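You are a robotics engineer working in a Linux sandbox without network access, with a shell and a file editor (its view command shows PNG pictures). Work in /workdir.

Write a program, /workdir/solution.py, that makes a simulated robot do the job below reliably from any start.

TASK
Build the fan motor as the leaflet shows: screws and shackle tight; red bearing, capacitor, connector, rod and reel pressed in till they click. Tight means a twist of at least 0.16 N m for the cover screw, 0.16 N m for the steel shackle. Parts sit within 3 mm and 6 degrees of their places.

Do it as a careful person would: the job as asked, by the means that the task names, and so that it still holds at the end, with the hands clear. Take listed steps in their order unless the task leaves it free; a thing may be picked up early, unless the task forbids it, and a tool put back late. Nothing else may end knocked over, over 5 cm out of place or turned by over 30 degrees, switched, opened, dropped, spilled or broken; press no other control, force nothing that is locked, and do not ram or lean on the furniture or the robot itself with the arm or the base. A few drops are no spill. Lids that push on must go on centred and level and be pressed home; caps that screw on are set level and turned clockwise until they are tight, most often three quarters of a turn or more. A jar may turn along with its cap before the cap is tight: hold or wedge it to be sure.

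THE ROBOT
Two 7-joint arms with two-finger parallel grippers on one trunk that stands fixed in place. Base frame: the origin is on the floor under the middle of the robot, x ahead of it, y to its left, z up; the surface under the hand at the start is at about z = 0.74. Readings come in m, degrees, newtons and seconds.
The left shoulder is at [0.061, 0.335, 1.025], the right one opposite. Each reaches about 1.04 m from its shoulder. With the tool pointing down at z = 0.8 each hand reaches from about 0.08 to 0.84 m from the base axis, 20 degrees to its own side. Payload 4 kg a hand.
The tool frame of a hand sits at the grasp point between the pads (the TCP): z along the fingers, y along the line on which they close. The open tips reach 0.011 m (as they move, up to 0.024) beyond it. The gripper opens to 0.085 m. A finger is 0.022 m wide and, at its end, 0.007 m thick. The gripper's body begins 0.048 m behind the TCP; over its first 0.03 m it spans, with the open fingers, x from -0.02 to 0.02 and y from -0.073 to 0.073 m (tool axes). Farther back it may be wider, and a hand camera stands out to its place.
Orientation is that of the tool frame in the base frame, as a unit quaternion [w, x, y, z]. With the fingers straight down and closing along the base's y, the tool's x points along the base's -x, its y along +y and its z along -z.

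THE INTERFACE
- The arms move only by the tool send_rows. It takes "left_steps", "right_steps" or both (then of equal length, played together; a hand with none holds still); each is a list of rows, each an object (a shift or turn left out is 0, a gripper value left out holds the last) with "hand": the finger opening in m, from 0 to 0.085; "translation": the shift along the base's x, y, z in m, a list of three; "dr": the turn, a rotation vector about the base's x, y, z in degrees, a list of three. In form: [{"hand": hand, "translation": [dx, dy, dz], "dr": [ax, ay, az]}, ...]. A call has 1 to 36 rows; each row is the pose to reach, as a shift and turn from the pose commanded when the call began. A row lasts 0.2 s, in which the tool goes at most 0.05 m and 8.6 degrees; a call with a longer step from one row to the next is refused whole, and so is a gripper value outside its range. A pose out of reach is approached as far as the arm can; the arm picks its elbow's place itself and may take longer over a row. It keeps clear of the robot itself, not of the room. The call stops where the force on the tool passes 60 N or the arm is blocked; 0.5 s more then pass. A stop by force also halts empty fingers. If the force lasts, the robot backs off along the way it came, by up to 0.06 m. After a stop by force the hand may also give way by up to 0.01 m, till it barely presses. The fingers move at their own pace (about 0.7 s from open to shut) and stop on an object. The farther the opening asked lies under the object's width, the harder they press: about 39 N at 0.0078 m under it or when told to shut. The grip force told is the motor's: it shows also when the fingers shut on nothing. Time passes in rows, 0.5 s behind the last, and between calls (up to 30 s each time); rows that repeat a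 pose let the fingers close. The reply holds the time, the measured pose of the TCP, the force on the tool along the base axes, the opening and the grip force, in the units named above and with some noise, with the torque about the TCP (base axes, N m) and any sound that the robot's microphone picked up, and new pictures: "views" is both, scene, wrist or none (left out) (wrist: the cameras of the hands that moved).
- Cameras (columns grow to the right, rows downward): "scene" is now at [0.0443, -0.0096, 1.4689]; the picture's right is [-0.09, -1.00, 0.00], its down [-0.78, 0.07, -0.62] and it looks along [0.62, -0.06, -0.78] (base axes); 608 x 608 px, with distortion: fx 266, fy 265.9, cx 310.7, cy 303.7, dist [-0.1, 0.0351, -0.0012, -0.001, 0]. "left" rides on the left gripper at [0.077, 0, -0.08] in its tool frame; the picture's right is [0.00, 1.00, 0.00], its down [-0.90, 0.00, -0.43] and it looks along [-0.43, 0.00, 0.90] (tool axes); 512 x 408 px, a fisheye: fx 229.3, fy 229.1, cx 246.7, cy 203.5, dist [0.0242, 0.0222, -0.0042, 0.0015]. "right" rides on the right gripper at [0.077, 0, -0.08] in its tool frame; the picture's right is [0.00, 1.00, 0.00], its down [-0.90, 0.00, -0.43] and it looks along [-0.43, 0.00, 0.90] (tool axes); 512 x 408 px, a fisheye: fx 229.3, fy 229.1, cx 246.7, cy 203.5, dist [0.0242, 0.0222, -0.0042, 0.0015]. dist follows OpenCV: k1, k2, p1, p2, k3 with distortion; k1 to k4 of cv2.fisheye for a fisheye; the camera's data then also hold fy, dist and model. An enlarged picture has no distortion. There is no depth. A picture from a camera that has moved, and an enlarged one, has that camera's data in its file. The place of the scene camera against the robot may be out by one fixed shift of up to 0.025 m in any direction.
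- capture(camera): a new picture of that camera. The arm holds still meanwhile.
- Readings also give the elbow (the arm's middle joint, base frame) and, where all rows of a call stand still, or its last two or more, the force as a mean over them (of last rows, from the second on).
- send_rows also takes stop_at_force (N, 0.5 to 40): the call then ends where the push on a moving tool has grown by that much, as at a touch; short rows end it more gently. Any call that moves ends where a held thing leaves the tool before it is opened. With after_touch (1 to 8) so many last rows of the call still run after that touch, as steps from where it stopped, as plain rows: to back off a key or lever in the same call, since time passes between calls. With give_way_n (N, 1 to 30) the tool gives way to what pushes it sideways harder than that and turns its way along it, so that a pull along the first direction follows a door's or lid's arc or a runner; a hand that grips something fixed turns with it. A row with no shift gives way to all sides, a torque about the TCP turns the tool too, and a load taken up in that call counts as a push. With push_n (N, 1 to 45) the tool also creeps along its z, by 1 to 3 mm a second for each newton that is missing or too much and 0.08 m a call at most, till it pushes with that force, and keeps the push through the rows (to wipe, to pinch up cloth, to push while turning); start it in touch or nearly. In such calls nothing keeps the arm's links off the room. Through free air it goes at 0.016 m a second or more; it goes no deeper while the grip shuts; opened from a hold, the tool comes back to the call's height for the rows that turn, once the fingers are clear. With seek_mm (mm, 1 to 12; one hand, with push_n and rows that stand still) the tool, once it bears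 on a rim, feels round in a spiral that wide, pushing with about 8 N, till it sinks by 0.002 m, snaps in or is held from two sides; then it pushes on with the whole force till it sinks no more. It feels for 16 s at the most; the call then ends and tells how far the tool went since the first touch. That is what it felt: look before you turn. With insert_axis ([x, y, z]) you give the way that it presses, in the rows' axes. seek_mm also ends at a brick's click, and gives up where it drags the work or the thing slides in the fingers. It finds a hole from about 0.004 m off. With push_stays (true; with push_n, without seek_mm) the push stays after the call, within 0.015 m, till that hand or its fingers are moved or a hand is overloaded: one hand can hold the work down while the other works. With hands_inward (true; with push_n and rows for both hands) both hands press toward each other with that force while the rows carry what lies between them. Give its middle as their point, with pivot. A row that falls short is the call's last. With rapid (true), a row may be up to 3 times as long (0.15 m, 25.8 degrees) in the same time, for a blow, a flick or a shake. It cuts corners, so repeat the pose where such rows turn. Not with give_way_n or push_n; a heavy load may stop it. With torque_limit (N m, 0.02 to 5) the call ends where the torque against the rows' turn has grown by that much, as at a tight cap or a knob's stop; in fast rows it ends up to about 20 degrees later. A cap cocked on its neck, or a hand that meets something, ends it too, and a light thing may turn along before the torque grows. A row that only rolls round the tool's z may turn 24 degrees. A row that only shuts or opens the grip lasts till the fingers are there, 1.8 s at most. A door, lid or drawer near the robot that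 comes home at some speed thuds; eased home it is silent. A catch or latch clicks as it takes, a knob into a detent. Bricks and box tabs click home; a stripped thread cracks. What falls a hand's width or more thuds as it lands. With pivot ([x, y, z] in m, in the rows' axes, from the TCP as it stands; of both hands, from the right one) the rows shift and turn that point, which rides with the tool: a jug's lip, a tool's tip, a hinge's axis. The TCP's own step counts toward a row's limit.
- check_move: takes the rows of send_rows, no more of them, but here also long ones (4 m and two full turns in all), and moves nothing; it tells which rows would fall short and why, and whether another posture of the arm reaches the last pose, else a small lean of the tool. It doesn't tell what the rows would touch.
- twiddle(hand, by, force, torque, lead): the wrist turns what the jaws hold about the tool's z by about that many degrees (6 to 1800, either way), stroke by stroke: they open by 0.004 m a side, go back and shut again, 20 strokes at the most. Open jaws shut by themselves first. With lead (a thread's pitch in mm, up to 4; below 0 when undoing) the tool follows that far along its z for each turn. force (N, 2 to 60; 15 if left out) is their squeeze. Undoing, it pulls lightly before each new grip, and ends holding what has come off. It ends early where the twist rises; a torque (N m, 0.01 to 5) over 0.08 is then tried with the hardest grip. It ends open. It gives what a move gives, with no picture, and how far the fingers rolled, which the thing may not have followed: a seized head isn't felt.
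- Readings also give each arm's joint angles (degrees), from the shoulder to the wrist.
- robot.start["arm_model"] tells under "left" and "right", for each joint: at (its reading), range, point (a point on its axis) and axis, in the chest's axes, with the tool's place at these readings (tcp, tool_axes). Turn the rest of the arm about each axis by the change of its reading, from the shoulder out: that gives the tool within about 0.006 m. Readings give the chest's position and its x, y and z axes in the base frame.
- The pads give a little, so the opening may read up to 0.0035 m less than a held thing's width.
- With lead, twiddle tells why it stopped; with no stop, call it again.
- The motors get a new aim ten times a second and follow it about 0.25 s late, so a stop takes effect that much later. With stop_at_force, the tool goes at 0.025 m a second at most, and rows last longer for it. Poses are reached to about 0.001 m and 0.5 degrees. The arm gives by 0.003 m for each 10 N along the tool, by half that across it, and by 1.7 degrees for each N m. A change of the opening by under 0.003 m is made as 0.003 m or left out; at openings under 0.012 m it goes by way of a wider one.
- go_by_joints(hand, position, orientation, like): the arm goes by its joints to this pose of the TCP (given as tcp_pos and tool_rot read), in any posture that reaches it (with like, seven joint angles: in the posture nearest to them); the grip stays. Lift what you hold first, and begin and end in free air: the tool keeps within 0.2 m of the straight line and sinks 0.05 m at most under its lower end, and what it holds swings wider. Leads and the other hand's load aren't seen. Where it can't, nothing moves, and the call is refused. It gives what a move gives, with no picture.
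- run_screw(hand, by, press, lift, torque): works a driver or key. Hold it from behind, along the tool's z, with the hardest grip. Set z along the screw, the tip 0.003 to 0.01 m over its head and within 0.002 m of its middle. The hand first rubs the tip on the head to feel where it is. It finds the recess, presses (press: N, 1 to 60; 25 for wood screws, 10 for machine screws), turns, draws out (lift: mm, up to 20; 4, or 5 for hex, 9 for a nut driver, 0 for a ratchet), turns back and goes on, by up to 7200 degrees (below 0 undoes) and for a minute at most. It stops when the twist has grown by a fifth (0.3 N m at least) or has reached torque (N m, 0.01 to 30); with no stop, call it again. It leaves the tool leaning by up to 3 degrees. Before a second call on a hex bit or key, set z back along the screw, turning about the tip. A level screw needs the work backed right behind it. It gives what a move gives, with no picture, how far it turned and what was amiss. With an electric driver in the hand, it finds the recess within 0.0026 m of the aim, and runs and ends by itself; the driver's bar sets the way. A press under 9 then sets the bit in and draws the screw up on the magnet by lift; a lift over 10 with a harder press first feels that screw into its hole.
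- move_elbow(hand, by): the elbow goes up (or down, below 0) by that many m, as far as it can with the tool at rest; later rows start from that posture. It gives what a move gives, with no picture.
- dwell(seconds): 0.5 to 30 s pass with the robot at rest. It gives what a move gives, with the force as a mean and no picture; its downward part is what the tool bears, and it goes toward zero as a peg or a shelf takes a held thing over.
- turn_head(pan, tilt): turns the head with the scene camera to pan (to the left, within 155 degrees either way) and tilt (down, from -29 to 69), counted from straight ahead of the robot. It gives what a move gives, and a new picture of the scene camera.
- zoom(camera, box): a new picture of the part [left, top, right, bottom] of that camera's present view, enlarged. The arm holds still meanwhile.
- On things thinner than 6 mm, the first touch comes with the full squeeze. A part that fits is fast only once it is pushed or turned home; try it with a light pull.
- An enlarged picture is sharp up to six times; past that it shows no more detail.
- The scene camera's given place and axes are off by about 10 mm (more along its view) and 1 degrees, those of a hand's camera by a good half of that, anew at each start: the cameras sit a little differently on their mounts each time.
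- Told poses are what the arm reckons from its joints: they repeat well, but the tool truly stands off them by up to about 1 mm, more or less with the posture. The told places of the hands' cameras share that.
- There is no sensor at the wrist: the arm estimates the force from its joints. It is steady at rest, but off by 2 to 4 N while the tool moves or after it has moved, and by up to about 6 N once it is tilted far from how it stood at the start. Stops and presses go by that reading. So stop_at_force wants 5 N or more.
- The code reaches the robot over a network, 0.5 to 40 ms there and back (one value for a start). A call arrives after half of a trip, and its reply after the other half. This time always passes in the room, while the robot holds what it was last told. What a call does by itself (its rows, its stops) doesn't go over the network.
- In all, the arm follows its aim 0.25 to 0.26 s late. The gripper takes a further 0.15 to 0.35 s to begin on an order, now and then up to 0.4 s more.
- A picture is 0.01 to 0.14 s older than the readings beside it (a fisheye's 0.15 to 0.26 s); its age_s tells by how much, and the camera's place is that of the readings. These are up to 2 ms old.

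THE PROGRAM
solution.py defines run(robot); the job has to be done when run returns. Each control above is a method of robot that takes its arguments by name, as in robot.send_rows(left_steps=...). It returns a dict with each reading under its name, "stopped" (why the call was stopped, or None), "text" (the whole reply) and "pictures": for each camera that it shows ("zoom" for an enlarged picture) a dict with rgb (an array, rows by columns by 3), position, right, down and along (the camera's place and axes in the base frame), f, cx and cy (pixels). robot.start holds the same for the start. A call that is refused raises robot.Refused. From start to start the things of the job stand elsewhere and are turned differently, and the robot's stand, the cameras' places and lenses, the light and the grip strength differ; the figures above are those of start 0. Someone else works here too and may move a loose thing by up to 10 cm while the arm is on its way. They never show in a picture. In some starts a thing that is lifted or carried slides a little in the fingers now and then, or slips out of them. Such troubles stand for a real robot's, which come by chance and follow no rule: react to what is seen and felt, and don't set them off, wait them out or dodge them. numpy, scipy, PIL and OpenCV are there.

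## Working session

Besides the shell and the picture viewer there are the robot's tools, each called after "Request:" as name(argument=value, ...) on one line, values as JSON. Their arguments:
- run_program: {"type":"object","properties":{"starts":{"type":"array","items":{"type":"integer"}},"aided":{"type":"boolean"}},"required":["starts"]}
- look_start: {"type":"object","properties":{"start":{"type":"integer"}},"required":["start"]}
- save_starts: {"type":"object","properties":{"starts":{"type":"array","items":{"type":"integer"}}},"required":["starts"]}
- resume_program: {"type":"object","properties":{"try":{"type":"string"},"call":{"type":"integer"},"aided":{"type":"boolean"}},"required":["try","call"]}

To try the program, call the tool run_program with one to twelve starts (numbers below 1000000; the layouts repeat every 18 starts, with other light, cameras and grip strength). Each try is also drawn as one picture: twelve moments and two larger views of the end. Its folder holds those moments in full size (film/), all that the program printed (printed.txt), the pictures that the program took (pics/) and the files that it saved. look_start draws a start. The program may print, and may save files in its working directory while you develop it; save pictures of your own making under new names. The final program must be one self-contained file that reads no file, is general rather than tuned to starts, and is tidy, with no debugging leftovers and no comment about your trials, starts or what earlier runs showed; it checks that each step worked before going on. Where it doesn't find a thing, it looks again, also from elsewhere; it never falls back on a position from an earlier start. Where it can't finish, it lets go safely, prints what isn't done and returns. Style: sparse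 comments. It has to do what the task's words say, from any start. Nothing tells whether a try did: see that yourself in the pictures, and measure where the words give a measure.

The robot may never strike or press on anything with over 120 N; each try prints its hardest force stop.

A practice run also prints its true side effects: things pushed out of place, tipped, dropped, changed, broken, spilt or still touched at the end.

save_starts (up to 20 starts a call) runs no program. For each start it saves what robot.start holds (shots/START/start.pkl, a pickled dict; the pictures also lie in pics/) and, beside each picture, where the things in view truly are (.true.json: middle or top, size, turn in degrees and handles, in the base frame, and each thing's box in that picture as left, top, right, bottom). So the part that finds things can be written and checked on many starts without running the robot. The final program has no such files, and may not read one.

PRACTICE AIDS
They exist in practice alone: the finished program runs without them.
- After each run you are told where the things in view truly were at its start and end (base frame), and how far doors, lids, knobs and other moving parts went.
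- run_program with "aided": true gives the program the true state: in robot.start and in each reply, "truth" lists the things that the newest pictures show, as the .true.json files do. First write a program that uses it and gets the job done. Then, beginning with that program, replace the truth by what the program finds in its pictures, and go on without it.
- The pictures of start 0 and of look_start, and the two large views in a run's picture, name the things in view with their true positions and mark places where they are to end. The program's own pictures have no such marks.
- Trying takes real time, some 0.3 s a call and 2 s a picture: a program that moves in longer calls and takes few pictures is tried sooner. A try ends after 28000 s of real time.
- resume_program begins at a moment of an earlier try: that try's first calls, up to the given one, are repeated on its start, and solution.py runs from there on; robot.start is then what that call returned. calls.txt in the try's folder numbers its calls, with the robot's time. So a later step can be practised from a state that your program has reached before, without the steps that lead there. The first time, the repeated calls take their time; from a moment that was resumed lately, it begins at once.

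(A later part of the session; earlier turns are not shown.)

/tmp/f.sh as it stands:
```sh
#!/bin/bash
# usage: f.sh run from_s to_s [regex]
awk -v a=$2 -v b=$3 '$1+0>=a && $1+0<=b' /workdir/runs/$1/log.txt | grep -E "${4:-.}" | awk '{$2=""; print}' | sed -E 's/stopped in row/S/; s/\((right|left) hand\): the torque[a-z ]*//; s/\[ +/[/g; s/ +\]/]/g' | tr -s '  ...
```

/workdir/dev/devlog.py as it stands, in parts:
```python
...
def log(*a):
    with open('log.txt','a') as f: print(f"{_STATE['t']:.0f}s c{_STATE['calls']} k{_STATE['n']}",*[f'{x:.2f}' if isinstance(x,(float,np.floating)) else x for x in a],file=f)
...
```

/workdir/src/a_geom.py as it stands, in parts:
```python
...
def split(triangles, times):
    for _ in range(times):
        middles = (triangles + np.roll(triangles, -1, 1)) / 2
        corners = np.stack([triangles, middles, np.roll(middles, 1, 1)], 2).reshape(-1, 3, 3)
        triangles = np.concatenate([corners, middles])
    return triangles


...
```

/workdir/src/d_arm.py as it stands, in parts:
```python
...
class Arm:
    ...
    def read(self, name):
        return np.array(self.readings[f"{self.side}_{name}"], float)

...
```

```bash
cd /workdir; grep -n "fitting the rod" runs/034_start59/log.txt | head -3; L=$(grep -n "== fitting the rod" runs/034_start59/log.txt | head -1 | cut -d: -f1); sed -n "$L,+45p" runs/034_start59/log.txt | cut -c1-170
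```

```text
410:1760s c1012 k186 == fitting the rod
426:1812s c1047 k193 == fitting the rod
466:2046s c1251 k291 TROUBLE fitting the rod the rod is nowhere to be seen
1760s c1012 k186 == fitting the rod
1771s c1018 k186   likeness 0.58 0
1771s c1018 k186 study rod True [490.8 297.  821.3] t0 err [-0.2  1.   0.3] T t0 y-48.0 z752
1771s c1018 k188 misfit rod 71.13 [  6.4 284.2 -81.4] 0.39 -154.30 False
1771s c1020 k188 plan rod left True 20.50 [  0.    0.  118.7] [ 0. -0. -1.] [-0. -0. -1.] [484.8  12.5 831. ]
1776s c1023 k188   recheck rod 0.60 [-0.  -0.4  0. ]
1788s c1030 k189   grip rod 20.90 20.50 [490.8 296.8 871.1] [ 0. -0. -1.] [490.8 296.6 821.3] t0 err [-0.2  0.6 -0.7] T t0 y-48.0 z752
1788s c1031 k189   held [-0.2 -0.3 58.6] [ 0.3 -0.3 57.4] 0.99 0.49
1793s c1034 k190   motor [ 0.1 -0.6 -0. ] -2.13 0.85
1793s c1035 k191   host stator [ 0.4 -0.2 -0. ] -0.43 0.05
1793s c1036 k192   gauge 0.77 [ 0.   0.  -0.2] [0.2 0.6 0.6] 0.47 20.90
1793s c1036 k193   in hand [484.7  12.  940. ] t1 err [-0.3 -0.   0. ] T t1 y-39.0 z870
1801s c1040 k193   settled [ 0.3  0.2 24.6] [-0.   0.2 -0.2] [485.4  11.8 924.8] t0 err [ 0.4  0.8 -0.2] T t2 y-40.0 z855
1803s c1041 k193   lowered 7 [0.9 0.1 1.2] -3 6.80 [2.2 1.  1.4]
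1808s c1044 k193     heard: snap
1808s c1044 k193   pushed [-0.9  1.4 -0.1] [ 1.5  0.7 19.2] 3
1812s c1047 k193 == fitting the rod
1818s c1053 k193   likeness 0.19 0.32
1818s c1053 k193 study rod False [485.3  11.6 900.2] t0 err [ 0.3 -0.4  0.2] T t0 y-40.0 z831
1822s c1057 k197 sought rod 0 0.36 True 0.36 none
1822s c1057 k197 sought rod 0 0.36 False 0.36 none
1822s c1057 k197 sought rod 0 0.18 True 0.18 none
1822s c1057 k197 sought rod 0 0.18 True 0.18 none
1822s c1057 k197 sought rod 0 0.18 False 0.18 none
1872s c1130 k233 found canopy 0.74 [677.5 407.  786.1] t8 err [ 2.5 -2.   0.1] T t8 y76.0 z738
1872s c1130 k233 found rod 0.36 none
1872s c1130 k233 found driver 0.55 [ 387.5 -261.3  764.7] t87 err [ 0.5  2.7 -2.3] T t0 y-89.0 z752
1872s c1130 k233 found reel 0.69 [ 445.  -287.5  770.2] t90 err [1.  2.5 1.2] T t0 y-90.0 z752
1872s c1130 k233 found shackle 0.71 [ 530.1 -411.1  755.4] t90 err [2.1 1.9 0.4] T t90 y173.0 z740
1872s c1130 k233 sought rod 1 0.36 True 0.36 none
1872s c1130 k233 sought rod 1 0.36 False 0.36 none
1872s c1130 k233 sought rod 1 0.18 True 0.22 [ 531.5 -400.   780.4] t86 err [  46.5 -412.  -119.6] T t0 y-40.0 z831
1907s c1135 k233   likeness 0.15 0
1907s c1135 k233 study rod False [ 531.5 -400.   780.4] t86 err [  46.5 -412.  -119.6] T t0 y-40.0 z831
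1907s c1135 k235 sought rod 1 0.18 True 0.18 none
1907s c1135 k235 sought rod 1 0.18 False 0.18 none
1966s c1177 k255 found canopy 0.78 [675.8 406.3 786.3] t8 err [ 0.8 -2.7  0.3] T t8 y76.0 z738
1966s c1177 k255 found rod 0.36 none
1966s c1177 k255 found driver 0.52 [ 389.4 -261.5  764.7] t87 err [ 2.4  2.5 -2.3] T t0 y-89.0 z752
1966s c1177 k255 found reel 0.68 [ 446.1 -287.2  769.5] t90 err [2.1 2.8 0.5] T t0 y-90.0 z752
1966s c1177 k255 found shackle 0.70 [ 528.8 -412.6  755.4] t90 err [0.8 0.4 0.4] T t90 y173.0 z740
1966s c1177 k255 sought rod 2 0.36 True 0.36 none
1966s c1177 k255 sought rod 2 0.36 False 0.36 none
1966s c1177 k255 sought rod 2 0.18 True 0.18 none
1966s c1177 k255 sought rod 2 0.18 True 0.18 none
1966s c1177 k255 sought rod 2 0.18 False 0.18 none
```

```bash
cd /workdir; cat src/f_find.py
```

```text
# ---------------------------------------------------------------- finding things

STANDING, ON_SIDE, ON_BACK, OVERTURNED = np.eye(3), turn(Y, 90), turn(X, 90), turn(Y, 180)

# Colours (the first one is searched for), the radii of that patch, and each resting face with its range of yaw.
Looks = namedtuple("Looks", "colours radii faces")
LOOKS = {
    "cover": Looks(("cream",), (0, 80), ((STANDING, 120),)),
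    "stator": Looks(("copper", "grey"), (25, 58), ((STANDING, 1),)),
    "canopy": Looks(("brown", "dark brown"), (0, 50), ((STANDING, 1), (ON_SIDE, 360))),
    "ring": Looks(("white", "grey"), (60, 75), ((STANDING, 1),)),
    "bracket": Looks(("white", "grey"), (0, 42), ((STANDING, 360),)),
    "rod": Looks(("dark brown", "brown", "grey"), (0, 14), ((STANDING, 1), (ON_SIDE, 360))),
    "driver": Looks(("orange", "grey"), (0, 12), ((ON_SIDE, 360),)),
    "capacitor": Looks(("yellow",), (0, 17), ((STANDING, 180), (ON_BACK, 180), (ON_SIDE, 180))),
    "connector": Looks(("green", "brass"), (0, 12), ((STANDING, 180), (ON_BACK, 180), (ON_SIDE, 180))),
    "red bearing": Looks(("red", "grey"), (8, 14), ((STANDING, 1), (ON_SIDE, 180))),
    "blue bearing": Looks(("blue", "grey"), (9, 15), ((STANDING, 1), (ON_SIDE, 180))),
    "spacer": Looks(("brass",), (6, 12), ((STANDING, 1), (ON_SIDE, 180))),
    "reel": Looks(("black", "grey"), (0, 14), ((ON_SIDE, 180),)),
    "shackle": Looks(("grey",), (0, 17), ((STANDING, 180), (ON_SIDE, 360), (ON_BACK, 360), (OVERTURNED, 180))),
    **dict.fromkeys(SCREWS, Looks(("grey",), (0, 5), ((ON_SIDE, 360), (OVERTURNED, 1)))),
}
LIKELY = 0.36


def grown(mask, pixels):
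    return cv2.dilate(mask.astype(np.uint8), np.ones((2 * pixels + 1,) * 2, np.uint8)) > 0


def likeness(piece, name, pose):
    """How well a pose explains the edges and the colours of a picture; about 1 for a plain match."""
    outline = piece.covered(pose(SHAPES[name].triangles))
    inside, coloured = outline & (piece.votes != 0), piece.votes > 0
    near = cv2.distanceTransform((~inside).astype(np.uint8), cv2.DIST_L2, 3) < 7 * piece.scale(pose.p)
    overlap = (inside & coloured).sum() / max((inside | coloured & near).sum(), 0.7 * outline.sum(), 1)
    return (min(support([piece], SHAPES[name], pose, 0.4), 1.3) + overlap) / 2


def fit_level(views, shape, pose):
    """Fits a level part at its known height; it may have been pushed round a little."""
    fits = [refine(views, shape, pose.turned(turn(Z, a), pose.p), 3.5, (1e4, 1e4, 0.002, 0.02, 0.02, 100), rounds=8)
            for a in (0, -2.5, 2.5, -5, 5)]
    return max(fits, key=lambda fit: support(views, shape, fit) - 0.004 * abs(wrap(fit.yaw - pose.yaw)))


def right_way_up(views, name, pose, before):
    """Turns a box end for end where the dots of its top, or else what was known before, say so."""
    shape = SHAPES[name]
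    other = pose.turned(turn(pose.R[:, 1], 180), pose(shape.middle))
    facing, view, shown = max(((unit(v.camera.p - q(shape.middle)) @ q.R[:, 2], v, q) for v in views for q in (pose, other)),
                              key=lambda option: option[0])
    on, beside = (shown([(x, side * y, shape.high[2]) for x in DOTS[name] for side in (-1, 1)]) for y in (0.5, 4.3))
    if facing < 0.3 or not view.sees(np.vstack([on, beside])).all():
        return pose if pose.R[:, 2] @ before.R[:, 2] > 0 else other
    difference = view.sample(view.tones(), on[None])[0] - view.sample(view.tones(), beside[None])[0]
    dotted = np.median(np.linalg.norm(difference, axis=1)) > 0.3
    return shown if dotted else (other if shown is pose else pose)


class Finder:
    def __init__(self, bench):
        self.bench = bench

    def votes(self, view, name, colours, by_all):
        """1 where a picture has the colours, -1 where not, and 0 on other things, or only on those of like colours."""
        others = [other for other in self.bench.places if other in LOOKS and other != name or other == "base"]
        front = view.frontmost([self.bench.places[other](SHAPES[other].triangles) for other in others] + [view.hand])
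        floor, leaflet = map(view.covered, self.bench.backdrop)
        dull = view.mask("grey", "cream")
        for _ in range(int(min(12 * abs(view.scale(self.bench.board.p)), 60)) * floor.any()):
            floor = grown(floor, 1) & dull
        shown = neutral = False
        for colour in colours:
            alike = [by_all or colour in LOOKS.get(other, LOOKS["cover"]).colours for other in others]
            explained = grown(np.array(alike + [True, False])[front], 2)
            shown, neutral = shown | view.mask(colour) & ~explained & ~leaflet & ~floor, neutral | explained
        return np.where(shown, 1, neutral - 1.0).astype(np.float32)

    def sightings(self, views, name, by_all):
        """Places where the views show an unexplained patch of the thing's colour, best first."""
        (inner, outer), middle = LOOKS[name].radii, self.bench.board.p
        cell, ground, found, places = max(1, outer / 14), self.bench.relief(name), [], []
        reach = int((1.5 * outer + 4) / cell)
        r = np.hypot(*np.mgrid[-reach:reach + 1, -reach:reach + 1]) * cell
        core = (r >= inner) & (r <= outer)
        kernel = (core - 0.35 * ((r > 1.15 * outer + 2) & (r < reach * cell) | (r < 0.8 * inner))) / core.sum()
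        z = middle[2] + min(SHAPES[name].middle[2], LOOKS[name].radii[1], 35)
        for view in views:
            corners = view.on_plane([(0, 0), (0, view.size[1]), (view.size[0], 0), view.size], z)[:, :2]
            low, high = np.clip([corners.min(0), corners.max(0)], middle[:2] - (350, 590), middle[:2] + (450, 590))
            if min(high - low) < 20:
                continue
            grid = np.mgrid[low[0]:high[0]:cell, low[1]:high[1]:cell, z:z + 1].transpose(1, 2, 3, 0)[:, :, 0]
            shine = 1 + 2 * np.clip(view.tones()[..., 2], 0, 1)
            patch = shine * (self.votes(view, name, LOOKS[name].colours[:1], by_all) > 0)
            response = cv2.filter2D(view.sample(patch, grid), -1, kernel, borderType=cv2.BORDER_CONSTANT)
            peaks = (response > 0.15) & (response == cv2.dilate(response, np.ones((reach, reach), np.uint8)))
            for strength, place in zip(response[peaks], grid[peaks]):
                lower = view.on_plane(view.project(place), z - 12)
                steep = unit(view.camera.p - place)[2]
                found.append((strength * steep ** 2, lower if ground.at(lower) < middle[2] - 6 else place))
        for _, place in sorted(found, key=lambda f: -f[0]):
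            if all(norm(place - other) > 0.6 * outer + 5 for other in places):
                places.append(place)
        return places

    def rests(self, name, place, ground):
        """The poses in which a thing may lie at about a place."""
        shape, poses = SHAPES[name], []
        level, step = ground.is_level(place, shape.radius + 3), 5 if shape.radius > 100 else 12
        for face, span in LOOKS[name].faces:
            for yaw in range(0, span, step):
                if level and yaw:
                    poses.append(poses[-1].turned(turn(Z, step), poses[-1](shape.middle)))
                    continue
                tried = []
                for shift in [0 * X] if level else [0 * X, 6 * X, -6 * X, 6 * Y, -6 * Y]:
                    pose = ground.rest(shape, turn(Z, yaw) @ face, place + shift)
                    if all(angle(pose.R[2], other.R[2]) > 7 or abs(pose.p[2] - other.p[2]) > 4 for other in tried):
                        tried.append(pose)
                poses += tried
        for hole in self.holes(name, place, 12):
            poses += [Pose(hole)] + [Pose(hole + Z, turn(Z, yaw) @ turn(Y, by)) for by in (24, 42) for yaw in range(0, 360, 30)]
        return poses

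    def holes(self, name, place, reach):
        """Where the foot of a screw would be in the holes near a place."""
        holes = list(self.bench.board(STRIP_HOLES))
        if "cover" in self.bench.places:
            holes += [self.bench.places["cover"](ear.p) for ear in EARS]
        return [hole for hole in holes if name in SCREWS and norm(flat(hole - place)) < reach]

    def in_hole(self, name, pose):
        return pose.tilt < 50 and bool(self.holes(name, pose.p, 4))

    def piece(self, view, name, place, span):
        piece = view.around(place, SHAPES[name].radius + span + 4, self.bench.triangles(name))
        piece.votes = self.votes(piece, name, LOOKS[name].colours, False)
        return piece

    def best_pieces(self, views, name, place, span):
        """The best piece of picture from each of the two best standpoints."""
        radius = min(SHAPES[name].radius, 95)
        probes = place + radius * np.array([turn(Z, a) @ X * r for a in range(0, 360, 45) for r in (0.4, 1)])
        others, ranked, chosen = self.bench.triangles(name), [], []
        for view in views:
            if view.sees(probes).mean() > 0.4:
                shown = view.around(place, radius + 10, others).sees(probes).mean()
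                ranked.append((shown ** 4 * view.scale(place) * unit(view.camera.p - place)[2] ** 3, shown, view))
        for _, shown, view in sorted(ranked, key=lambda r: -r[0]):
            if not chosen or shown > 0.8 and norm(view.camera.p - chosen[0].camera.p) > 50:
                chosen.append(view)
        return [self.piece(view, name, place, span) for view in chosen[:2]]

    def fit(self, pieces, name, place, span, guesses=()):
        """The likeness and the pose of a thing within span of a place in the first piece."""
        shape, ground, first, best = SHAPES[name], self.bench.relief(name), pieces[0], (0, None)
        poses = [pose + flat(first.on_plane(first.project(place), pose(shape.middle)[2]) - pose(shape.middle))
                 for pose in self.rests(name, place, ground)]
        ranked = sweep(first, shape, poses + list(guesses), span, np.clip(shape.radius / 25, 0.4, 2))
        for _, pose in ranked[:8]:
            pose = refine([first], shape, pose, 1 + shape.radius / 25, (1e3, 1e3, 0, 0, 0, 1e3), rounds=4)
            rested = refine([first], shape, ground.rest(shape, pose.R, pose(shape.middle)), 1.5,
                            (1e3, 1e3, 0, 0, 0, 1e3), rounds=4)
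            in_hole = self.in_hole(name, pose)
            misplaced = pose.tilt / 8 if in_hole else min(norm(rested(shape.middle) - pose(shape.middle)), 10)
            for candidate, penalty in ((pose, 0.015 * misplaced), (rested, 0))[:2 - in_hole]:
                fits = [candidate] + [refine([piece], shape, candidate, 2.5, (1e3, 1e3, 1e3, 0, 0, 1e3), rounds=4)
                                      for piece in pieces[1:]]
                scores = [likeness(piece, name, fit) for piece, fit in zip(pieces, fits)]
                score = np.average(scores, weights=(2, 1)[:len(scores)]) - penalty
                best = max(best, (score, candidate), key=lambda b: b[0])
        return best

    def fit_resting(self, pieces, name, pose):
        """Fits a pose closely; on uneven ground it may tilt."""
        shape = SHAPES[name]
        resting = refine(pieces, shape, pose, 1.5, (1e3, 1e3, 0, 0, 0, 20))
        if self.bench.relief(name).is_level(pose(shape.middle), shape.radius + 3) or pose.tilt < 5 and self.in_hole(name, pose):
            return resting
        free = refine(pieces, shape, pose, 2 + shape.radius / 25, (0.02, 0.02, 0, 0, 0, 0.5), rounds=9)
        return free if support(pieces, shape, free) > 1.07 * support(pieces, shape, resting) else resting

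    def fit_seated(self, pieces, name, seat):
        """The likeness and the pose of a thing that is in a seat or stuck on the way in."""
        shape = SHAPES[name]
        turns = [np.eye(3)] + [turn(axis, by) for axis in (X, Y, Z) for by in (-6, -3, 3, 6)]
        starts = [seat.turned(R, seat(shape.middle)) + lift * Z for R in turns for lift in (0, 3, 6)]
        starts = [seat] + sorted(starts, key=lambda pose: -support(pieces, shape, pose, 1))[:3]
        tilting = 2 / shape.radius ** 1.5
        fits = [refine(pieces, shape, pose, 2, (tilting, tilting, 0.002, 0, 0, 0.1), rounds=8, prior=seat) for pose in starts]
        pose = max(fits, key=lambda pose: support(pieces, shape, pose))
        return np.mean([likeness(piece, name, pose) for piece in pieces]), pose

    def host_error(self, views, host, place, radius):
        """How far a mounted part shows off its known pose; views differ with the arm's posture."""
        known, others = self.bench.places[host], self.bench.triangles(host)
        seen = fit_level([view.around(place, radius, others) for view in views], SHAPES[host], known)
        log("  host seen", host, seen(known.inv()(place)) - place, seen.yaw - known.yaw)  #dev
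        return seen @ known.inv()

    def study(self, views, name, seat, host):
        """Fits a known thing anew in close views, the first from above; False if it is not there."""
        shape, places, before = SHAPES[name], self.bench.places, self.bench.places[name]
        place, span = before(shape.middle), 7 + 0.15 * shape.radius
        others = self.bench.triangles("board")
        nearby = [view.around(place, shape.radius + 35, others) for view in views]
        places["board"] = refine(nearby, SHAPES["board"], places["board"], 4, (1e5, 1e5, 1e3, 3, 3, 1e4))
        if seat and host in ("cover", "bracket"):
            error = self.host_error(views, host, place, shape.radius + 30).inv()
            for view in views:
                view.camera, view.hand, view.blockers = error @ view.camera, error(view.hand), error(view.blockers)
        pieces = [self.piece(view, name, place, span) for view in views]
        score, pose = self.fit(pieces, name, place, span, [before])
        seated = self.fit_seated(pieces, name, seat) if seat else (0, None)
        log("  likeness", score, seated[0])  #dev
        if max(score, seated[0]) < LIKELY:
            return False
        pose = seated[1] if seat and seated[0] > score - 0.05 else self.fit_resting(pieces, name, pose)
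        places[name] = right_way_up(pieces, name, pose, before) if name in DOTS else pose
        return True

    def find(self, views, name, least=LIKELY, by_all=True, avoid=()):
        """Looks for a thing in the views and notes where it is."""
        self.bench.places.pop(name, None)
        span, best = 6 + 0.3 * SHAPES[name].radius, (least, None)
        places = [p for p in self.sightings(views, name, by_all) if all(norm(flat(p - q)) > span + 4 for q in avoid)]
        for place in places[:14]:
            pieces = self.best_pieces(views, name, place, span)
            best = max(best, self.fit(pieces, name, place, span) if pieces else best, key=lambda b: b[0])
            if best[0] > 0.7:
                break
        if best[1] is not None:
            self.bench.places[name] = best[1]
        return best[0]
```

```bash
cd /workdir; python3 dev/show.py 4 380 034_start59 187-188 194-197; cat dev/show.py
```

```text
import sys; sys.path.insert(0,'/workdir/dev')
from tools import *
def unplain(x):
    if isinstance(x,(tuple,list)) and len(x)==3 and isinstance(x[0],str) and x[0]=='P': return Pose(x[1],x[2])
    if isinstance(x,dict): return {k:unplain(v) for k,v in x.items()}
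    if isinstance(x,list): return [unplain(v) for v in x]
    return x
def folder(run): return sorted(glob.glob(f'/workdir/runs/*{run}' if 'start' in run else f'/workdir/runs/{run}*'))[-1]
def K(run,n):
    e=unplain(pickle.load(open(f'{folder(run)}/k{int(n):03d}.pkl','rb'))); v=View.__new__(View)
    v.rgb=cv2.imdecode(e['jpg'],1); v.camera=v.told=e['camera']; v.f=e['f']; v.centre=e['centre']; v.tint=e['tint']; v.hand=e['hand'].astype(float); v.blockers=e['blockers'].astype(float); v.size=np.array(v.rgb.shape[1::-1]); v.slopes={}; v.votes=None
    e['v']=v; return e
if __name__=='__main__':
    cols,size=int(sys.argv[1]),int(sys.argv[2]); ims=[]
    for a in sys.argv[3:]:
        if 'start' in a: run=a; continue
        for n in (range(int(a.split('-')[0]),int(a.split('-')[1])+1) if '-' in a else [a]):
            e=K(run,n); ims.append(overlay(e['v'],[(SHAPES[m],q) for m,q in e['items']],size/max(e['v'].size),f"{run.split('start')[1]}:{n} {e['tag']}"))
    mont(ims,cols=cols,size=size)
def bench_of(e):
    B=Bench(e['places']['board']); B.places.update(e['places']); B.backdrop=e.get('floor',B.backdrop); return B
def tags(run,a=1,b=999):
    return [(n,pickle.load(open(f,'rb'))['tag']) for n in range(a,b+1) for f in glob.glob(f'{folder(run)}/k{n:03d}.pkl')]
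def job_at(run,call):
    ns=globals(); exec(open('/workdir/dev/resume.py').read(),ns)
    job=Job.__new__(Job); restore(job,pickle.load(open(f'{folder(run)}/s{int(call):04d}.pkl','rb'))); return job
def log(*a): print(*a)
```

View /tmp/m.png

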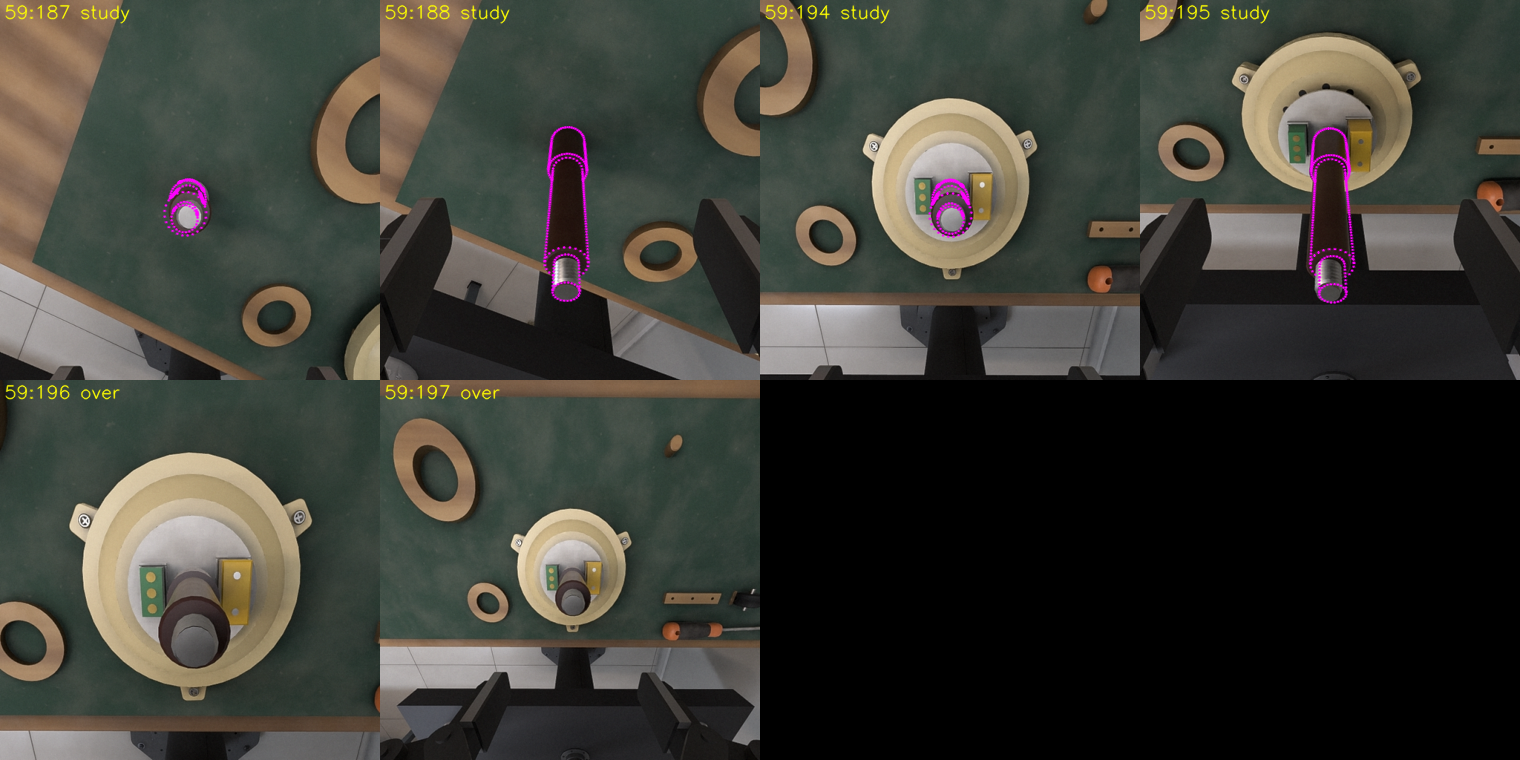

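```bash
cd /workdir; cat > /tmp/lk.py <<'E'
import re,glob,collections,numpy as np
c=collections.defaultdict(list); d=collections.defaultdict(list)
for f in sorted(glob.glob('/workdir/runs/03[2-4]*/log.txt')):
    L=open(f).read().splitlines()
    for a,b in zip(L,L[1:]):
        m=re.search(r'likeness (\S+) (\S+)',a)
        if m:
            n=re.search(r'study (.*?) (True|False)',b)
            if not n: continue
            nm=n.group(1).rstrip(' 123')
            (c if m.group(2)!='0' else d)[nm].append((max(float(m.group(1)),float(m.group(2))),f[14:25]+':'+b.split()[2]))
for t,x in(('seated',c),('loose',d)):
  print(t)
  for k,v in x.items(): v.sort(); print(' ',k,len(v),'med %.2f'%np.median([a for a,_ in v]),v[:3])
E
python3 /tmp/lk.py
```

```text
seated
  red bearing 31 med 0.84 [(0.79, '034_start59:k28'), (0.8, '032_start7/:k28'), (0.81, '034_start55:k72')]
  ring 33 med 0.81 [(0.74, '034_start59:k36'), (0.74, '034_start70:k119'), (0.75, '032_start10:k36')]
  stator 34 med 0.71 [(0.61, '034_start59:k44'), (0.63, '033_start37:k54'), (0.65, '034_start69:k44')]
  spacer 31 med 0.58 [(0.49, '033_start42:k64'), (0.5, '032_start2/:k96'), (0.5, '032_start3/:k57')]
  blue bearing 33 med 0.62 [(0.35, '032_start7/:k69'), (0.35, '033_start41:k89'), (0.38, '032_start3/:k66')]
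  cover 45 med 0.93 [(0.83, '032_start8/:k104'), (0.84, '034_start68:k70'), (0.85, '032_start0/:k77')]
  screw 77 med 0.64 [(0.41, '032_start10:k103'), (0.43, '032_start3/:k159'), (0.43, '032_start3/:k163')]
  rod 13 med 0.41 [(0.32, '034_start59:k193'), (0.39, '034_start62:k202'), (0.39, '034_start69:k210')]
  canopy 12 med 0.74 [(0.7, '034_start55:k276'), (0.7, '034_start69:k219'), (0.71, '034_start71:k228')]
  shackle 13 med 0.72 [(0.55, '034_start62:k242'), (0.65, '033_start37:k127'), (0.65, '034_start69:k236')]
  reel 12 med 0.67 [(0.61, '034_start70:k315'), (0.64, '034_start55:k294'), (0.64, '034_start69:k252')]
  bracket 17 med 0.86 [(0.79, '033_start41:k296'), (0.81, '033_start39:k86'), (0.81, '033_start41:k293')]
  connector 26 med 0.73 [(0.59, '033_start41:k312'), (0.65, '034_start55:k239'), (0.69, '033_start44:k102')]
  capacitor 13 med 0.72 [(0.62, '034_start55:k258'), (0.65, '034_start70:k274'), (0.67, '034_start70:k272')]
loose
  red bearing 33 med 1.05 [(0.14, '034_start55:k25'), (0.91, '034_start59:k21'), (0.92, '032_start14:k21')]
  ring 63 med 0.80 [(0.09, '034_start70:k109'), (0.09, '034_start70:k50'), (0.1, '034_start70:k58')]
  stator 34 med 0.59 [(0.54, '032_start0/:k38'), (0.54, '034_start55:k82'), (0.54, '034_start61:k38')]
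  spacer 63 med 1.01 [(0.01, '032_start2/:k49'), (0.01, '033_start46:k49'), (0.01, '034_start56:k49')]
  blue bearing 38 med 1.06 [(0.01, '032_start10:k58'), (0.01, '033_start39:k58'), (0.01, '033_start41:k71')]
  cover 40 med 1.06 [(0.45, '034_start71:k84'), (0.91, '034_start62:k64'), (0.97, '032_start8/:k98')]
  screw 368 med 0.51 [(0.01, '034_start58:k103'), (0.03, '033_start40:k141'), (0.04, '032_start8/:k133')]
  driver 33 med 0.54 [(0.14, '032_start10:k161'), (0.15, '032_start0/:k242'), (0.39, '032_start0/:k223')]
  bracket 26 med 0.88 [(0.24, '033_start47:k106'), (0.69, '033_start47:k103'), (0.76, '034_start61:k182')]
  rod 18 med 0.57 [(0.15, '034_start59:k233'), (0.49, '034_start70:k276'), (0.5, '034_start69:k48')]
  canopy 19 med 0.82 [(0.19, '034_start62:k212'), (0.27, '034_start66:k247'), (0.57, '034_start62:k209')]
  shackle 21 med 0.83 [(0.78, '033_start41:k355'), (0.78, '034_start62:k235'), (0.78, '034_start69:k229')]
  reel 13 med 0.82 [(0.74, '033_start47:k179'), (0.75, '033_start37:k137'), (0.76, '034_start66:k269')]
  connector 45 med 0.74 [(0.63, '033_start44:k95'), (0.65, '034_start62:k168'), (0.65, '034_start66:k182')]
  capacitor 43 med 0.84 [(0.64, '034_start68:k200'), (0.65, '034_start62:k184'), (0.71, '034_start70:k265')]
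```

```bash
cd /workdir; W=150 /tmp/f.sh 034_start54 0 3000 "plan screw 3|misfit screw 3|study screw 3|check " | head -24; W=150 /tmp/f.sh 034_start56 0 3000 "plan screw 3|check " | head -12
```

```text
160s k23 recheck red bearing 0.98 [-0. -0.3 -0.]
224s k32 recheck ring 0.87 [0.2 0.9 -0.]
270s k40 recheck stator 0.82 [-0. 0. -0.]
330s k48 recheck spacer 0.98 [0.6 0.1 0.]
374s k57 recheck blue bearing 1.04 [0.5 -0.5 0.]
412s k66 recheck cover 0.98 [0.1 -0.4 -0.]
469s k74 recheck screw 1 0.49 [0.5 0.3 -0.]
478s k75 recheck screw 1 0.57 [-0.2 0. -0.]
509s k80 check left left hand would fall short: row 12, 13, 14, 15 (row 12: the arm would meet the robot's body; short by 0.003 m and 42.0 degrees; an
518s k80 recheck screw 1 0.62 [-0. 0.8 -0.]
526s k81 recheck screw 1 0.55 [-0. -0.5 -0.]
644s k95 recheck screw 2 0.51 [-0.3 0.2 -0.]
655s k96 recheck screw 2 0.50 [0.1 0.7 -0.]
701s k101 recheck screw 2 0.52 [-0.7 -0.6 -0.]
714s k102 recheck screw 2 0.51 [-0. -0.3 -0.]
769s k110 study screw 3 True [417.2 -498.8 744.9] t80 err [1.2 1.2 1.9] T t78 y8.0 z736
769s k112 misfit screw 3 137.25 [64.2 -414.5 -35.5] 79.73 48.62 True
769s k112 plan screw 3 right False 9.00 [22. 0. 11.1] [-0. -0.1 -1.] [0. -0.1 -1.] [466.3 -349.8 755.4]
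776s k112 recheck screw 3 0.55 [0.1 -0.8 -0.]
798s k115 study screw 3 True [465.5 -341.8 756.9] t80 err [-0.5 1.2 1.9] T t78 y39.0 z748
798s k117 misfit screw 3 91.53 [116.5 -258.5 -23.5] 79.66 -77.28 True
803s k117 check left left hand would fall short: row 12, 13, 14, 15 (row 12: the arm would meet the robot's body; short by 0.003 m and 42.0 degrees; a
803s k117 plan screw 3 right False 9.00 [-20.9 0. 17.2] [-0. 0. -1.] [0. -0. -1.] [450.9 145.3 755.4]
810s k117 recheck screw 3 0.51 [0.3 -0.5 -0.]
159s k23 recheck red bearing 1.03 [-0.4 0.1 -0.]
220s k32 recheck ring 0.86 [0.1 -0.7 0.]
264s k40 recheck stator 0.85 [-0.5 -0.3 -0.]
318s k48 recheck spacer 0.02 [5.6 3.5 -0.]
341s k55 check right right hand would fall short: row 6, 7, 8, 9 (row 6: joint 7 at its end (1 is at the shoulder); short by 0.006 m and 28.0 degrees;
341s k55 check right right hand would fall short: row 5, 6, 7, 8 (row 5: joint 7 at its end (1 is at the shoulder); short by 0.012 m and 28.0 degrees;
341s k55 check right right hand would fall short: row 7, 8, 9, 10 (row 7: joint 7 at its end (1 is at the shoulder); short by 0.004 m and 29.0 degrees
341s k55 check right right hand would fall short: row 6, 7, 8, 9 (row 6: joint 7 at its end (1 is at the shoulder); short by 0.006 m and 28.0 degrees;
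341s k55 check right right hand would fall short: row 6, 7, 8, 9, 10 (row 6: joint 7 at its end (1 is at the shoulder); short by 0.003 m and 22.0 degr
341s k55 check right right hand would fall short: row 5, 6, 7, 8 (row 5: joint 7 at its end (1 is at the shoulder); short by 0.009 m and 22.0 degrees;
341s k55 check right right hand would fall short: row 5, 6, 7, 8 (row 5: joint 7 at its end (1 is at the shoulder); short by 0.012 m and 28.0 degrees;
341s k55 check right right hand would fall short: row 7, 8, 9, 10 (row 7: joint 7 at its end (1 is at the shoulder); short by 0.005 m and 29.0 degrees
```

```bash
cd /workdir; W=260 /tmp/f.sh 034_start54 800 1100 "plan screw 3|  check " | head -12; echo; W=200 /tmp/f.sh 034_start56 0 3000 "plan screw|  check l" | sed -n 1,16p; grep -h "  check " runs/03[2-4]*/log.txt | sed -E 's/.*\(row [0-9]+: //; s/; short by.*//' | sort | uniq -c | sort -rn | head
```

```text
803s k117 check left left hand would fall short: row 12, 13, 14, 15 (row 12: the arm would meet the robot's body; short by 0.003 m and 42.0 degrees; another posture of the arm reaches the last pose)
803s k117 plan screw 3 right False 9.00 [-20.9 0. 17.2] [-0. 0. -1.] [0. -0. -1.] [450.9 145.3 755.4]
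858s k122 check right right hand would fall short: row 12 (row 12: the arm would meet the robot's body; short by 0.022 m and 7.0 degrees; another posture of the arm reaches the last pose)
858s k122 plan screw 3 left False 9.00 [19.1 0. 16.9] [0. -0. -1.] [0. 0. -1.] [550.4 -31.6 755.4]
904s k128 check left left hand would fall short: row 12, 13, 14, 15, 16 (row 12: joint 7 at its end (1 is at the shoulder); short by 0.001 m and 12.0 degrees; another posture of the arm reaches the last pose)
904s k128 plan screw 3 left False 9.00 [19.1 0. 16.9] [0. 0. -1.] [0. -0. -1.] [450.9 145.3 755.4]
954s k134 check right right hand would fall short: row 12 (row 12: the arm would meet the robot's body; short by 0.018 m and 5.0 degrees; another posture of the arm reaches the last pose)
954s k134 plan screw 3 left False 9.00 [19.1 0. 16.9] [0. -0. -1.] [0. 0. -1.] [550.4 -31.6 755.4]
999s k140 check left left hand would fall short: row 12, 13, 14, 15, 16 (row 12: joint 7 at its end (1 is at the shoulder); short by 0.002 m and 11.0 degrees; another posture of the arm reaches the last pose)
999s k140 plan screw 3 left False 9.00 [19.1 0. 16.9] [0. 0. -1.] [0. -0. -1.] [450.9 145.3 755.4]
1049s k146 check right right hand would fall short: row 12 (row 12: the arm would meet the robot's body; short by 0.02 m and 6.0 degrees; another posture of the arm reaches the last pose)
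1049s k146 plan screw 3 left False 9.00 [19.1 0. 16.9] [0. -0. -1.] [0. 0. -1.] [550.4 -31.6 755.4]

602s k123 plan screw 1 right False 9.00 [20.3 0. 17.1] [0. 0. -1.] [0. -0. -1.] [458.9 -74.7 754.8]
636s k128 plan screw 1 right True 9.00 [-15.6 0. 30.3] [-0.4 0.7 -0.6] [-0.2 0.4 -0.9] [476.9 -13.2 778.4]
722s k139 plan screw 2 left False 16.30 [-20.5 5. 11.8] [0. 0. -1.] [-0. 0. -1.] [449.9 294.3 754.8]
766s k145 plan screw 2 left False 9.00 [20.9 0. 17.2] [0. -0. -1.] [0. 0. -1.] [550.4 116.4 754.9]
800s k150 plan screw 2 left True 9.00 [-16.5 0. 29.9] [-0.3 -0.7 -0.6] [-0.2 -0.4 -0.9] [474.1 135.2 778.4]
885s k161 plan screw 3 left False 9.00 [20. 0. 20.9] [0. -0. -1.] [-0. 0.1 -1.] [449.9 294.3 754.8]
926s k166 plan screw 3 left False 9.00 [19.9 0. 18.8] [-0. 0.1 -1.] [-0. -0.1 -1.] [550.4 117.4 754.9]
974s k172 check left left hand would fall short: row 14 (row 14: the arm would meet the robot's body; short by 0.008 m and 2.0 degrees; another posture of the arm reaches the last pose)
974s k172 plan screw 3 left False 9.00 [20.9 0. 17.2] [0. 0. -1.] [0. -0. -1.] [449.9 294.3 754.8]
1011s k177 plan screw 3 left False 9.00 [20.9 0. 17.2] [0. -0. -1.] [0. 0. -1.] [550.4 117.4 754.9]
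1046s k182 check left left hand would fall short: row 14 (row 14: the arm would meet the robot's body; short by 0.009 m and 3.0 degrees; another posture of the arm reaches the last pose)
1046s k182 plan screw 3 left False 9.00 [20.9 0. 17.2] [0. 0. -1.] [0. -0. -1.] [449.9 294.3 754.8]
1088s k187 plan screw 3 left False 9.00 [20.9 0. 17.2] [0. -0. -1.] [0. 0. -1.] [550.4 117.4 754.9]
1127s k192 check left left hand would fall short: row 15 (row 15: the arm would meet the robot's body; short by 0.011 m and 3.0 degrees; another posture of the arm reaches the last pose)
1127s k192 plan screw 3 left False 9.00 [20.9 0. 17.2] [0. 0. -1.] [0. -0. -1.] [449.9 294.3 754.8]
1169s k197 plan screw 3 left False 9.00 [20.9 0. 17.2] [0. -0. -1.] [0. 0. -1.] [550.4 117.4 754.9]
    134 joint 4, 6 at its end (1 is at the shoulder)
    108 joint 1 at its end (1 is at the shoulder)
    102 joint 6, 7 at its end (1 is at the shoulder)
     99 joint 6 at its end (1 is at the shoulder)
     31 joint 7 at its end (1 is at the shoulder)
     23 the arm would meet the robot's body
      5 joint 4 at its end (1 is at the shoulder)
      1 the arm would meet the other arm
```

```bash
cd /workdir; cat dev/resume.py | head -40; cat dev/ghost.py; cat /tmp/gh.sh; ls runs/034_start54/s0[5-9]*.pkl runs/034_start56/s0[7-9]*.pkl | xargs -n1 basename | tr '\n' ' '; grep -n "== fitting the screw 3" runs/034_start54/log.txt runs/034_start56/log.txt | cut -d: -f3 | cut -d' ' -f1-2 | tr '\n' ' '
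```

```text
def _unplain(x):
    if isinstance(x,(tuple,list)) and len(x)==3 and isinstance(x[0],str) and x[0]=='P': return Pose(x[1],x[2])
    if isinstance(x,dict): return {k:_unplain(v) for k,v in x.items()}
    if isinstance(x,list): return [_unplain(v) for v in x]
    return x
def restore(job,d,robot=None):
    d=_unplain(d); readings=dict(d['readings']); job.arms=[]
    for a in d['arms']:
        arm=Arm.__new__(Arm); vars(arm).update(a,robot=robot,readings=readings); arm.load=arm.load and Load(*arm.load); job.arms.append(arm)
    job.failed=defaultdict(list); job.driver_rest=job.driver_grasp=None; vars(job).update(d['job']); job.failed=defaultdict(list,job.failed); job.bench=Bench(d['places']['board']); job.bench.places.update(d['places']); job.bench.backdrop=d['floor']
    job.views=[]; job.finder,job.places=Finder(job.bench),job.bench.places
    return d
if '_SAVED' in globals():
    import base64,zlib
    _mount=Job.mount; Job.mount=lambda self,step: step.name in self.mounted or _mount(self,step)
    _tighten=Job.drive_screws; Job.drive_screws=lambda self: not self.untight or _tighten(self)
    def _init(self,robot): self._robot=robot
    def _begin(self):
        robot=vars(self).pop('_robot'); _STATE.update(restore(self,pickle.loads(zlib.decompress(base64.b64decode(_SAVED))),robot)['state'])
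    Job.__init__=_init; Job.begin=_begin
import sys; sys.path.insert(0,'/workdir/dev')
from show import *
import show
OUT=[]; Job.hold_rod.__globals__["log"]=lambda *a:0
def bad(arm,poses):
    for q in poses:
        _,w,d,b,r=arm.posture(q.R,q.p)
        if d>734 or d<235 or b>116 or abs(r)>174 and 0: return '%s d%.0f b%.0f at %s'%(arm.side[0],d,b,q.p.round())
def reaches(self,goals):
    rows=self.route(goals,400,50)
    return len(rows)<=36 and not bad(self,rows)
def move(self,*goals,width=None,step=45):
    poses=self.route(goals,step); b=bad(self,poses)
    if b: OUT.append('SHORT '+b)
    lo=min(self.posture(q.R,q.p).bend for q in poses)
    if lo<8: OUT.append('bend %.0f'%lo)
    self.aim=goals[-1]
Arm.reaches=reaches; Arm.move=move; Arm.unflip=lambda s:0
Arm.pose=property(lambda s:s.aim); Arm.roll=property(lambda s:s.posture(s.aim.R,s.aim.p).roll)
def first_job(layout):
    for f in sorted(glob.glob('/workdir/runs/*_start*'),reverse=True):
        if int(f.rsplit('start',1)[1])%18==layout and glob.glob(f+'/s0*.pkl'):
            c=sorted(glob.glob(f+'/s0*.pkl'))[0]; job=job_at(f.split('/')[-1],int(c[-8:-4]))
            if len(job.mounted)==1: return job,f.split('/')[-1]
    return None,None
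def look(job,name):
    shape,pose=SHAPES[name],job.places[name]; point=pose(shape.middle); first=job.arm_for(point)
    for arm in (first,job.other(first)):
        try:
            job.make_ready(arm); P=job.standpoints(arm,point,max(175,130+shape.radius),(5,35))
            for q in P: job.travel(arm,q)
            a=angle(P[0].R[:,2],-Z)
            if a>1: OUT.append('lean%.0f'%a)
            return
        except Trouble as t: pass
    OUT.append('NOLOOK')
def carry(job,p,entry):
    arm,name=p.arm,p.name; tool=p.start@p.grasp
    job.travel(arm,way_in(tool,45)); arm.move(tool); arm.load=Load(name,p.width,p.grasp.inv(),None); del job.places[name]; job.lift(arm)
    if p.target is None: OUT.append('ROUGH'); job.places[name]=job.bench.relief().rest(SHAPES[name],ON_SIDE if name in SCREWS else p.start.R,free_places(job.bench.relief(),job.bench.board,20,1)[0]); arm.load=None; return
    put=p.target@p.grasp; sh=SHAPES[name]; over=25
    if p.final and name!='driver':
        aside=-0.9*sh.high[1]*(sh.radius>55 and name!='rod')*flat(put.R[:,0]); g=job.bench.relief()
        over=18+max(entry,*(-g.widened(6).gap(p.target(sh.skin)+s) for s in (aside,0))); job.travel(arm,put+aside+over*Z); arm.move(put+over*Z)
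    else: job.travel(arm,put+over*Z)
    arm.move(put); arm.load=None; job.places[name]=p.target; arm.move(way_in(put,45))
    OUT.append(arm.side[0]+('' if p.final else '~'))
def drive(job):
    look(job,'driver'); job.locate=lambda *a:0
    def pick(p):
        tool=p.start@p.grasp; job.travel(p.arm,way_in(tool,45)); p.arm.move(tool); p.arm.load=Load('driver',p.width,p.grasp.inv(),None); del job.places['driver']; OUT.append('%s lean%.0f'%(p.arm.side[0],angle(tool.R[:,2],-Z)))
    job.pick=pick; giver=job.take_driver()
    def over(giver,toward,grasp=None):
        taker,axis=job.other(giver),unit((0,toward,1)); R=tool_turn(90*toward,axis*(1,1,-1))@GRASPS['driver'].R[0].T
        planned=Pose(job.bench.board((-40,-170*toward,230))-124*axis,R); grasp=grasp or Pose(180*Z,R.T@tool_turn(180,-axis))
        job.travel(giver,planned@giver.load.pose.inv()); tool=planned@grasp
        for back in (130,0): taker.move(tool-back*tool.R[:,2])
        taker.load,giver.load=Load('driver',29,grasp.inv(),None),None
        giver.move(giver.aim-110*giver.aim.R[:,2]); giver.move(Pose(giver.aim.p,tool_turn(tool_yaw(giver.aim.R)))+60*giver.sign*Y,giver.park)
        return taker
    arm=over(giver,-giver.sign)
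    for name in SCREWS:
        head=job.places[name](16*Z); cover=job.places['cover']; R=tool_turn(bearing_of(head-arm.shoulder)+180); plain=cover.p+46*turn(Z,15)@unit(flat(head-cover.p))+24.2*Z
        job.travel(arm,arm.eased(Pose(plain+16*Z-R@arm.load.pose.p,R),plain+16*Z)); arm.move(arm.eased(Pose(head+24*Z-R@arm.load.pose.p,R),head+24*Z)); OUT.append('e%.1f'%angle(arm.aim.R[:,2],-Z))
    arm=over(arm,arm.sign,job.driver_grasp); put=job.driver_rest@job.driver_grasp; job.travel(arm,put+25*Z); arm.move(put); arm.load=None; job.places['driver']=job.driver_rest; arm.move(way_in(put,45))
for layout in map(int,sys.argv[1:]):
    job,run=first_job(layout)
    if not job: print(layout,'no run'); continue
    line=[]
    for arm in job.arms: arm.aim=arm.park
    for step in LOWER_STEPS+['drive']+UPPER_STEPS:
        OUT.clear(); name=step if step=='drive' else step.name
        try:
            if step=='drive': drive(job)
            else:
                if name not in job.places: OUT.append('unfound'); job.places[name]=Pose(free_places(job.bench.relief(),job.bench.board,20,1)[0])
                for k in range(6):
                    look(job,name); arm=job.arm_for(job.places[name](SHAPES[name].middle))
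                    job.locate=lambda *a:0; p=job.plan_move(name,job.seats(step),step.drop,step.entries[0],[.6*(a is not arm) for a in job.arms]); OUT.extend([p.name]*(p.name!=name)); carry(job,p,step.entries[0])
                    if p.final: break
                if name=='shackle':
                    h=job.other(p.arm); h.settle=h.grip=lambda *a:0; job.sight=lambda *a:0; g=Job.hold_rod.__globals__; r=g['refine']; g['refine']=lambda v,s,pose,*a:pose; l=g['log']; g['log']=lambda *a:0
                    job.hold_rod(h); g['refine']=r; h.aim=h.park
                look(job,name); job.mounted.append(name)
        except Trouble as t:
            OUT.append('TROUBLE '+str(t))
            for a in job.arms: a.load=None
            if step!='drive': job.places[name]=job.seats(step)[0]; job.mounted.append(name)
        line.append(name[:3]+name[-1]*(name in SCREWS)+':'+' '.join(OUT))
    print(layout,run[:3],'|'.join(line),flush=True)
cd /workdir; export OMP_NUM_THREADS=1; (python3 dev/ghost.py $1 > /tmp/g1.txt 2>&1 &  python3 dev/ghost.py $2 > /tmp/g2.txt 2>&1; wait); cat /tmp/g1.txt /tmp/g2.txt | sed -E 's/\|[a-z]{3}[123]?:[lr]\|/|/g; s/\|[a-z]{3}[123]?:[lr]\|/|/g; s/e0.0 ?//g; s/\[ +/[/g' | tr -s ' ' | cut -c1-520
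s0550.pkl s0557.pkl s0581.pkl s0615.pkl s0652.pkl s0686.pkl s0722.pkl s0755.pkl s0789.pkl s0823.pkl s0857.pkl s0887.pkl s0919.pkl s0953.pkl s0989.pkl s0737.pkl s0764.pkl s0793.pkl s0822.pkl s0853.pkl s0882.pkl s0912.pkl s0941.pkl s0972.pkl 762s c557 794s c581 841s c615 898s c652 942s c686 993s c722 1036s c755 1084s c789 1130s c823 1176s c857 1212s c887 1255s c919 1300s c953 1353s c989 874s c671 915s c699 968s c737 1001s c764 1039s c793 1077s c822 1121s c853 1159s c882 1199s c912 1237s c941 1280s c972 1320s c1004 1363s c1035 1403s c1067 
```

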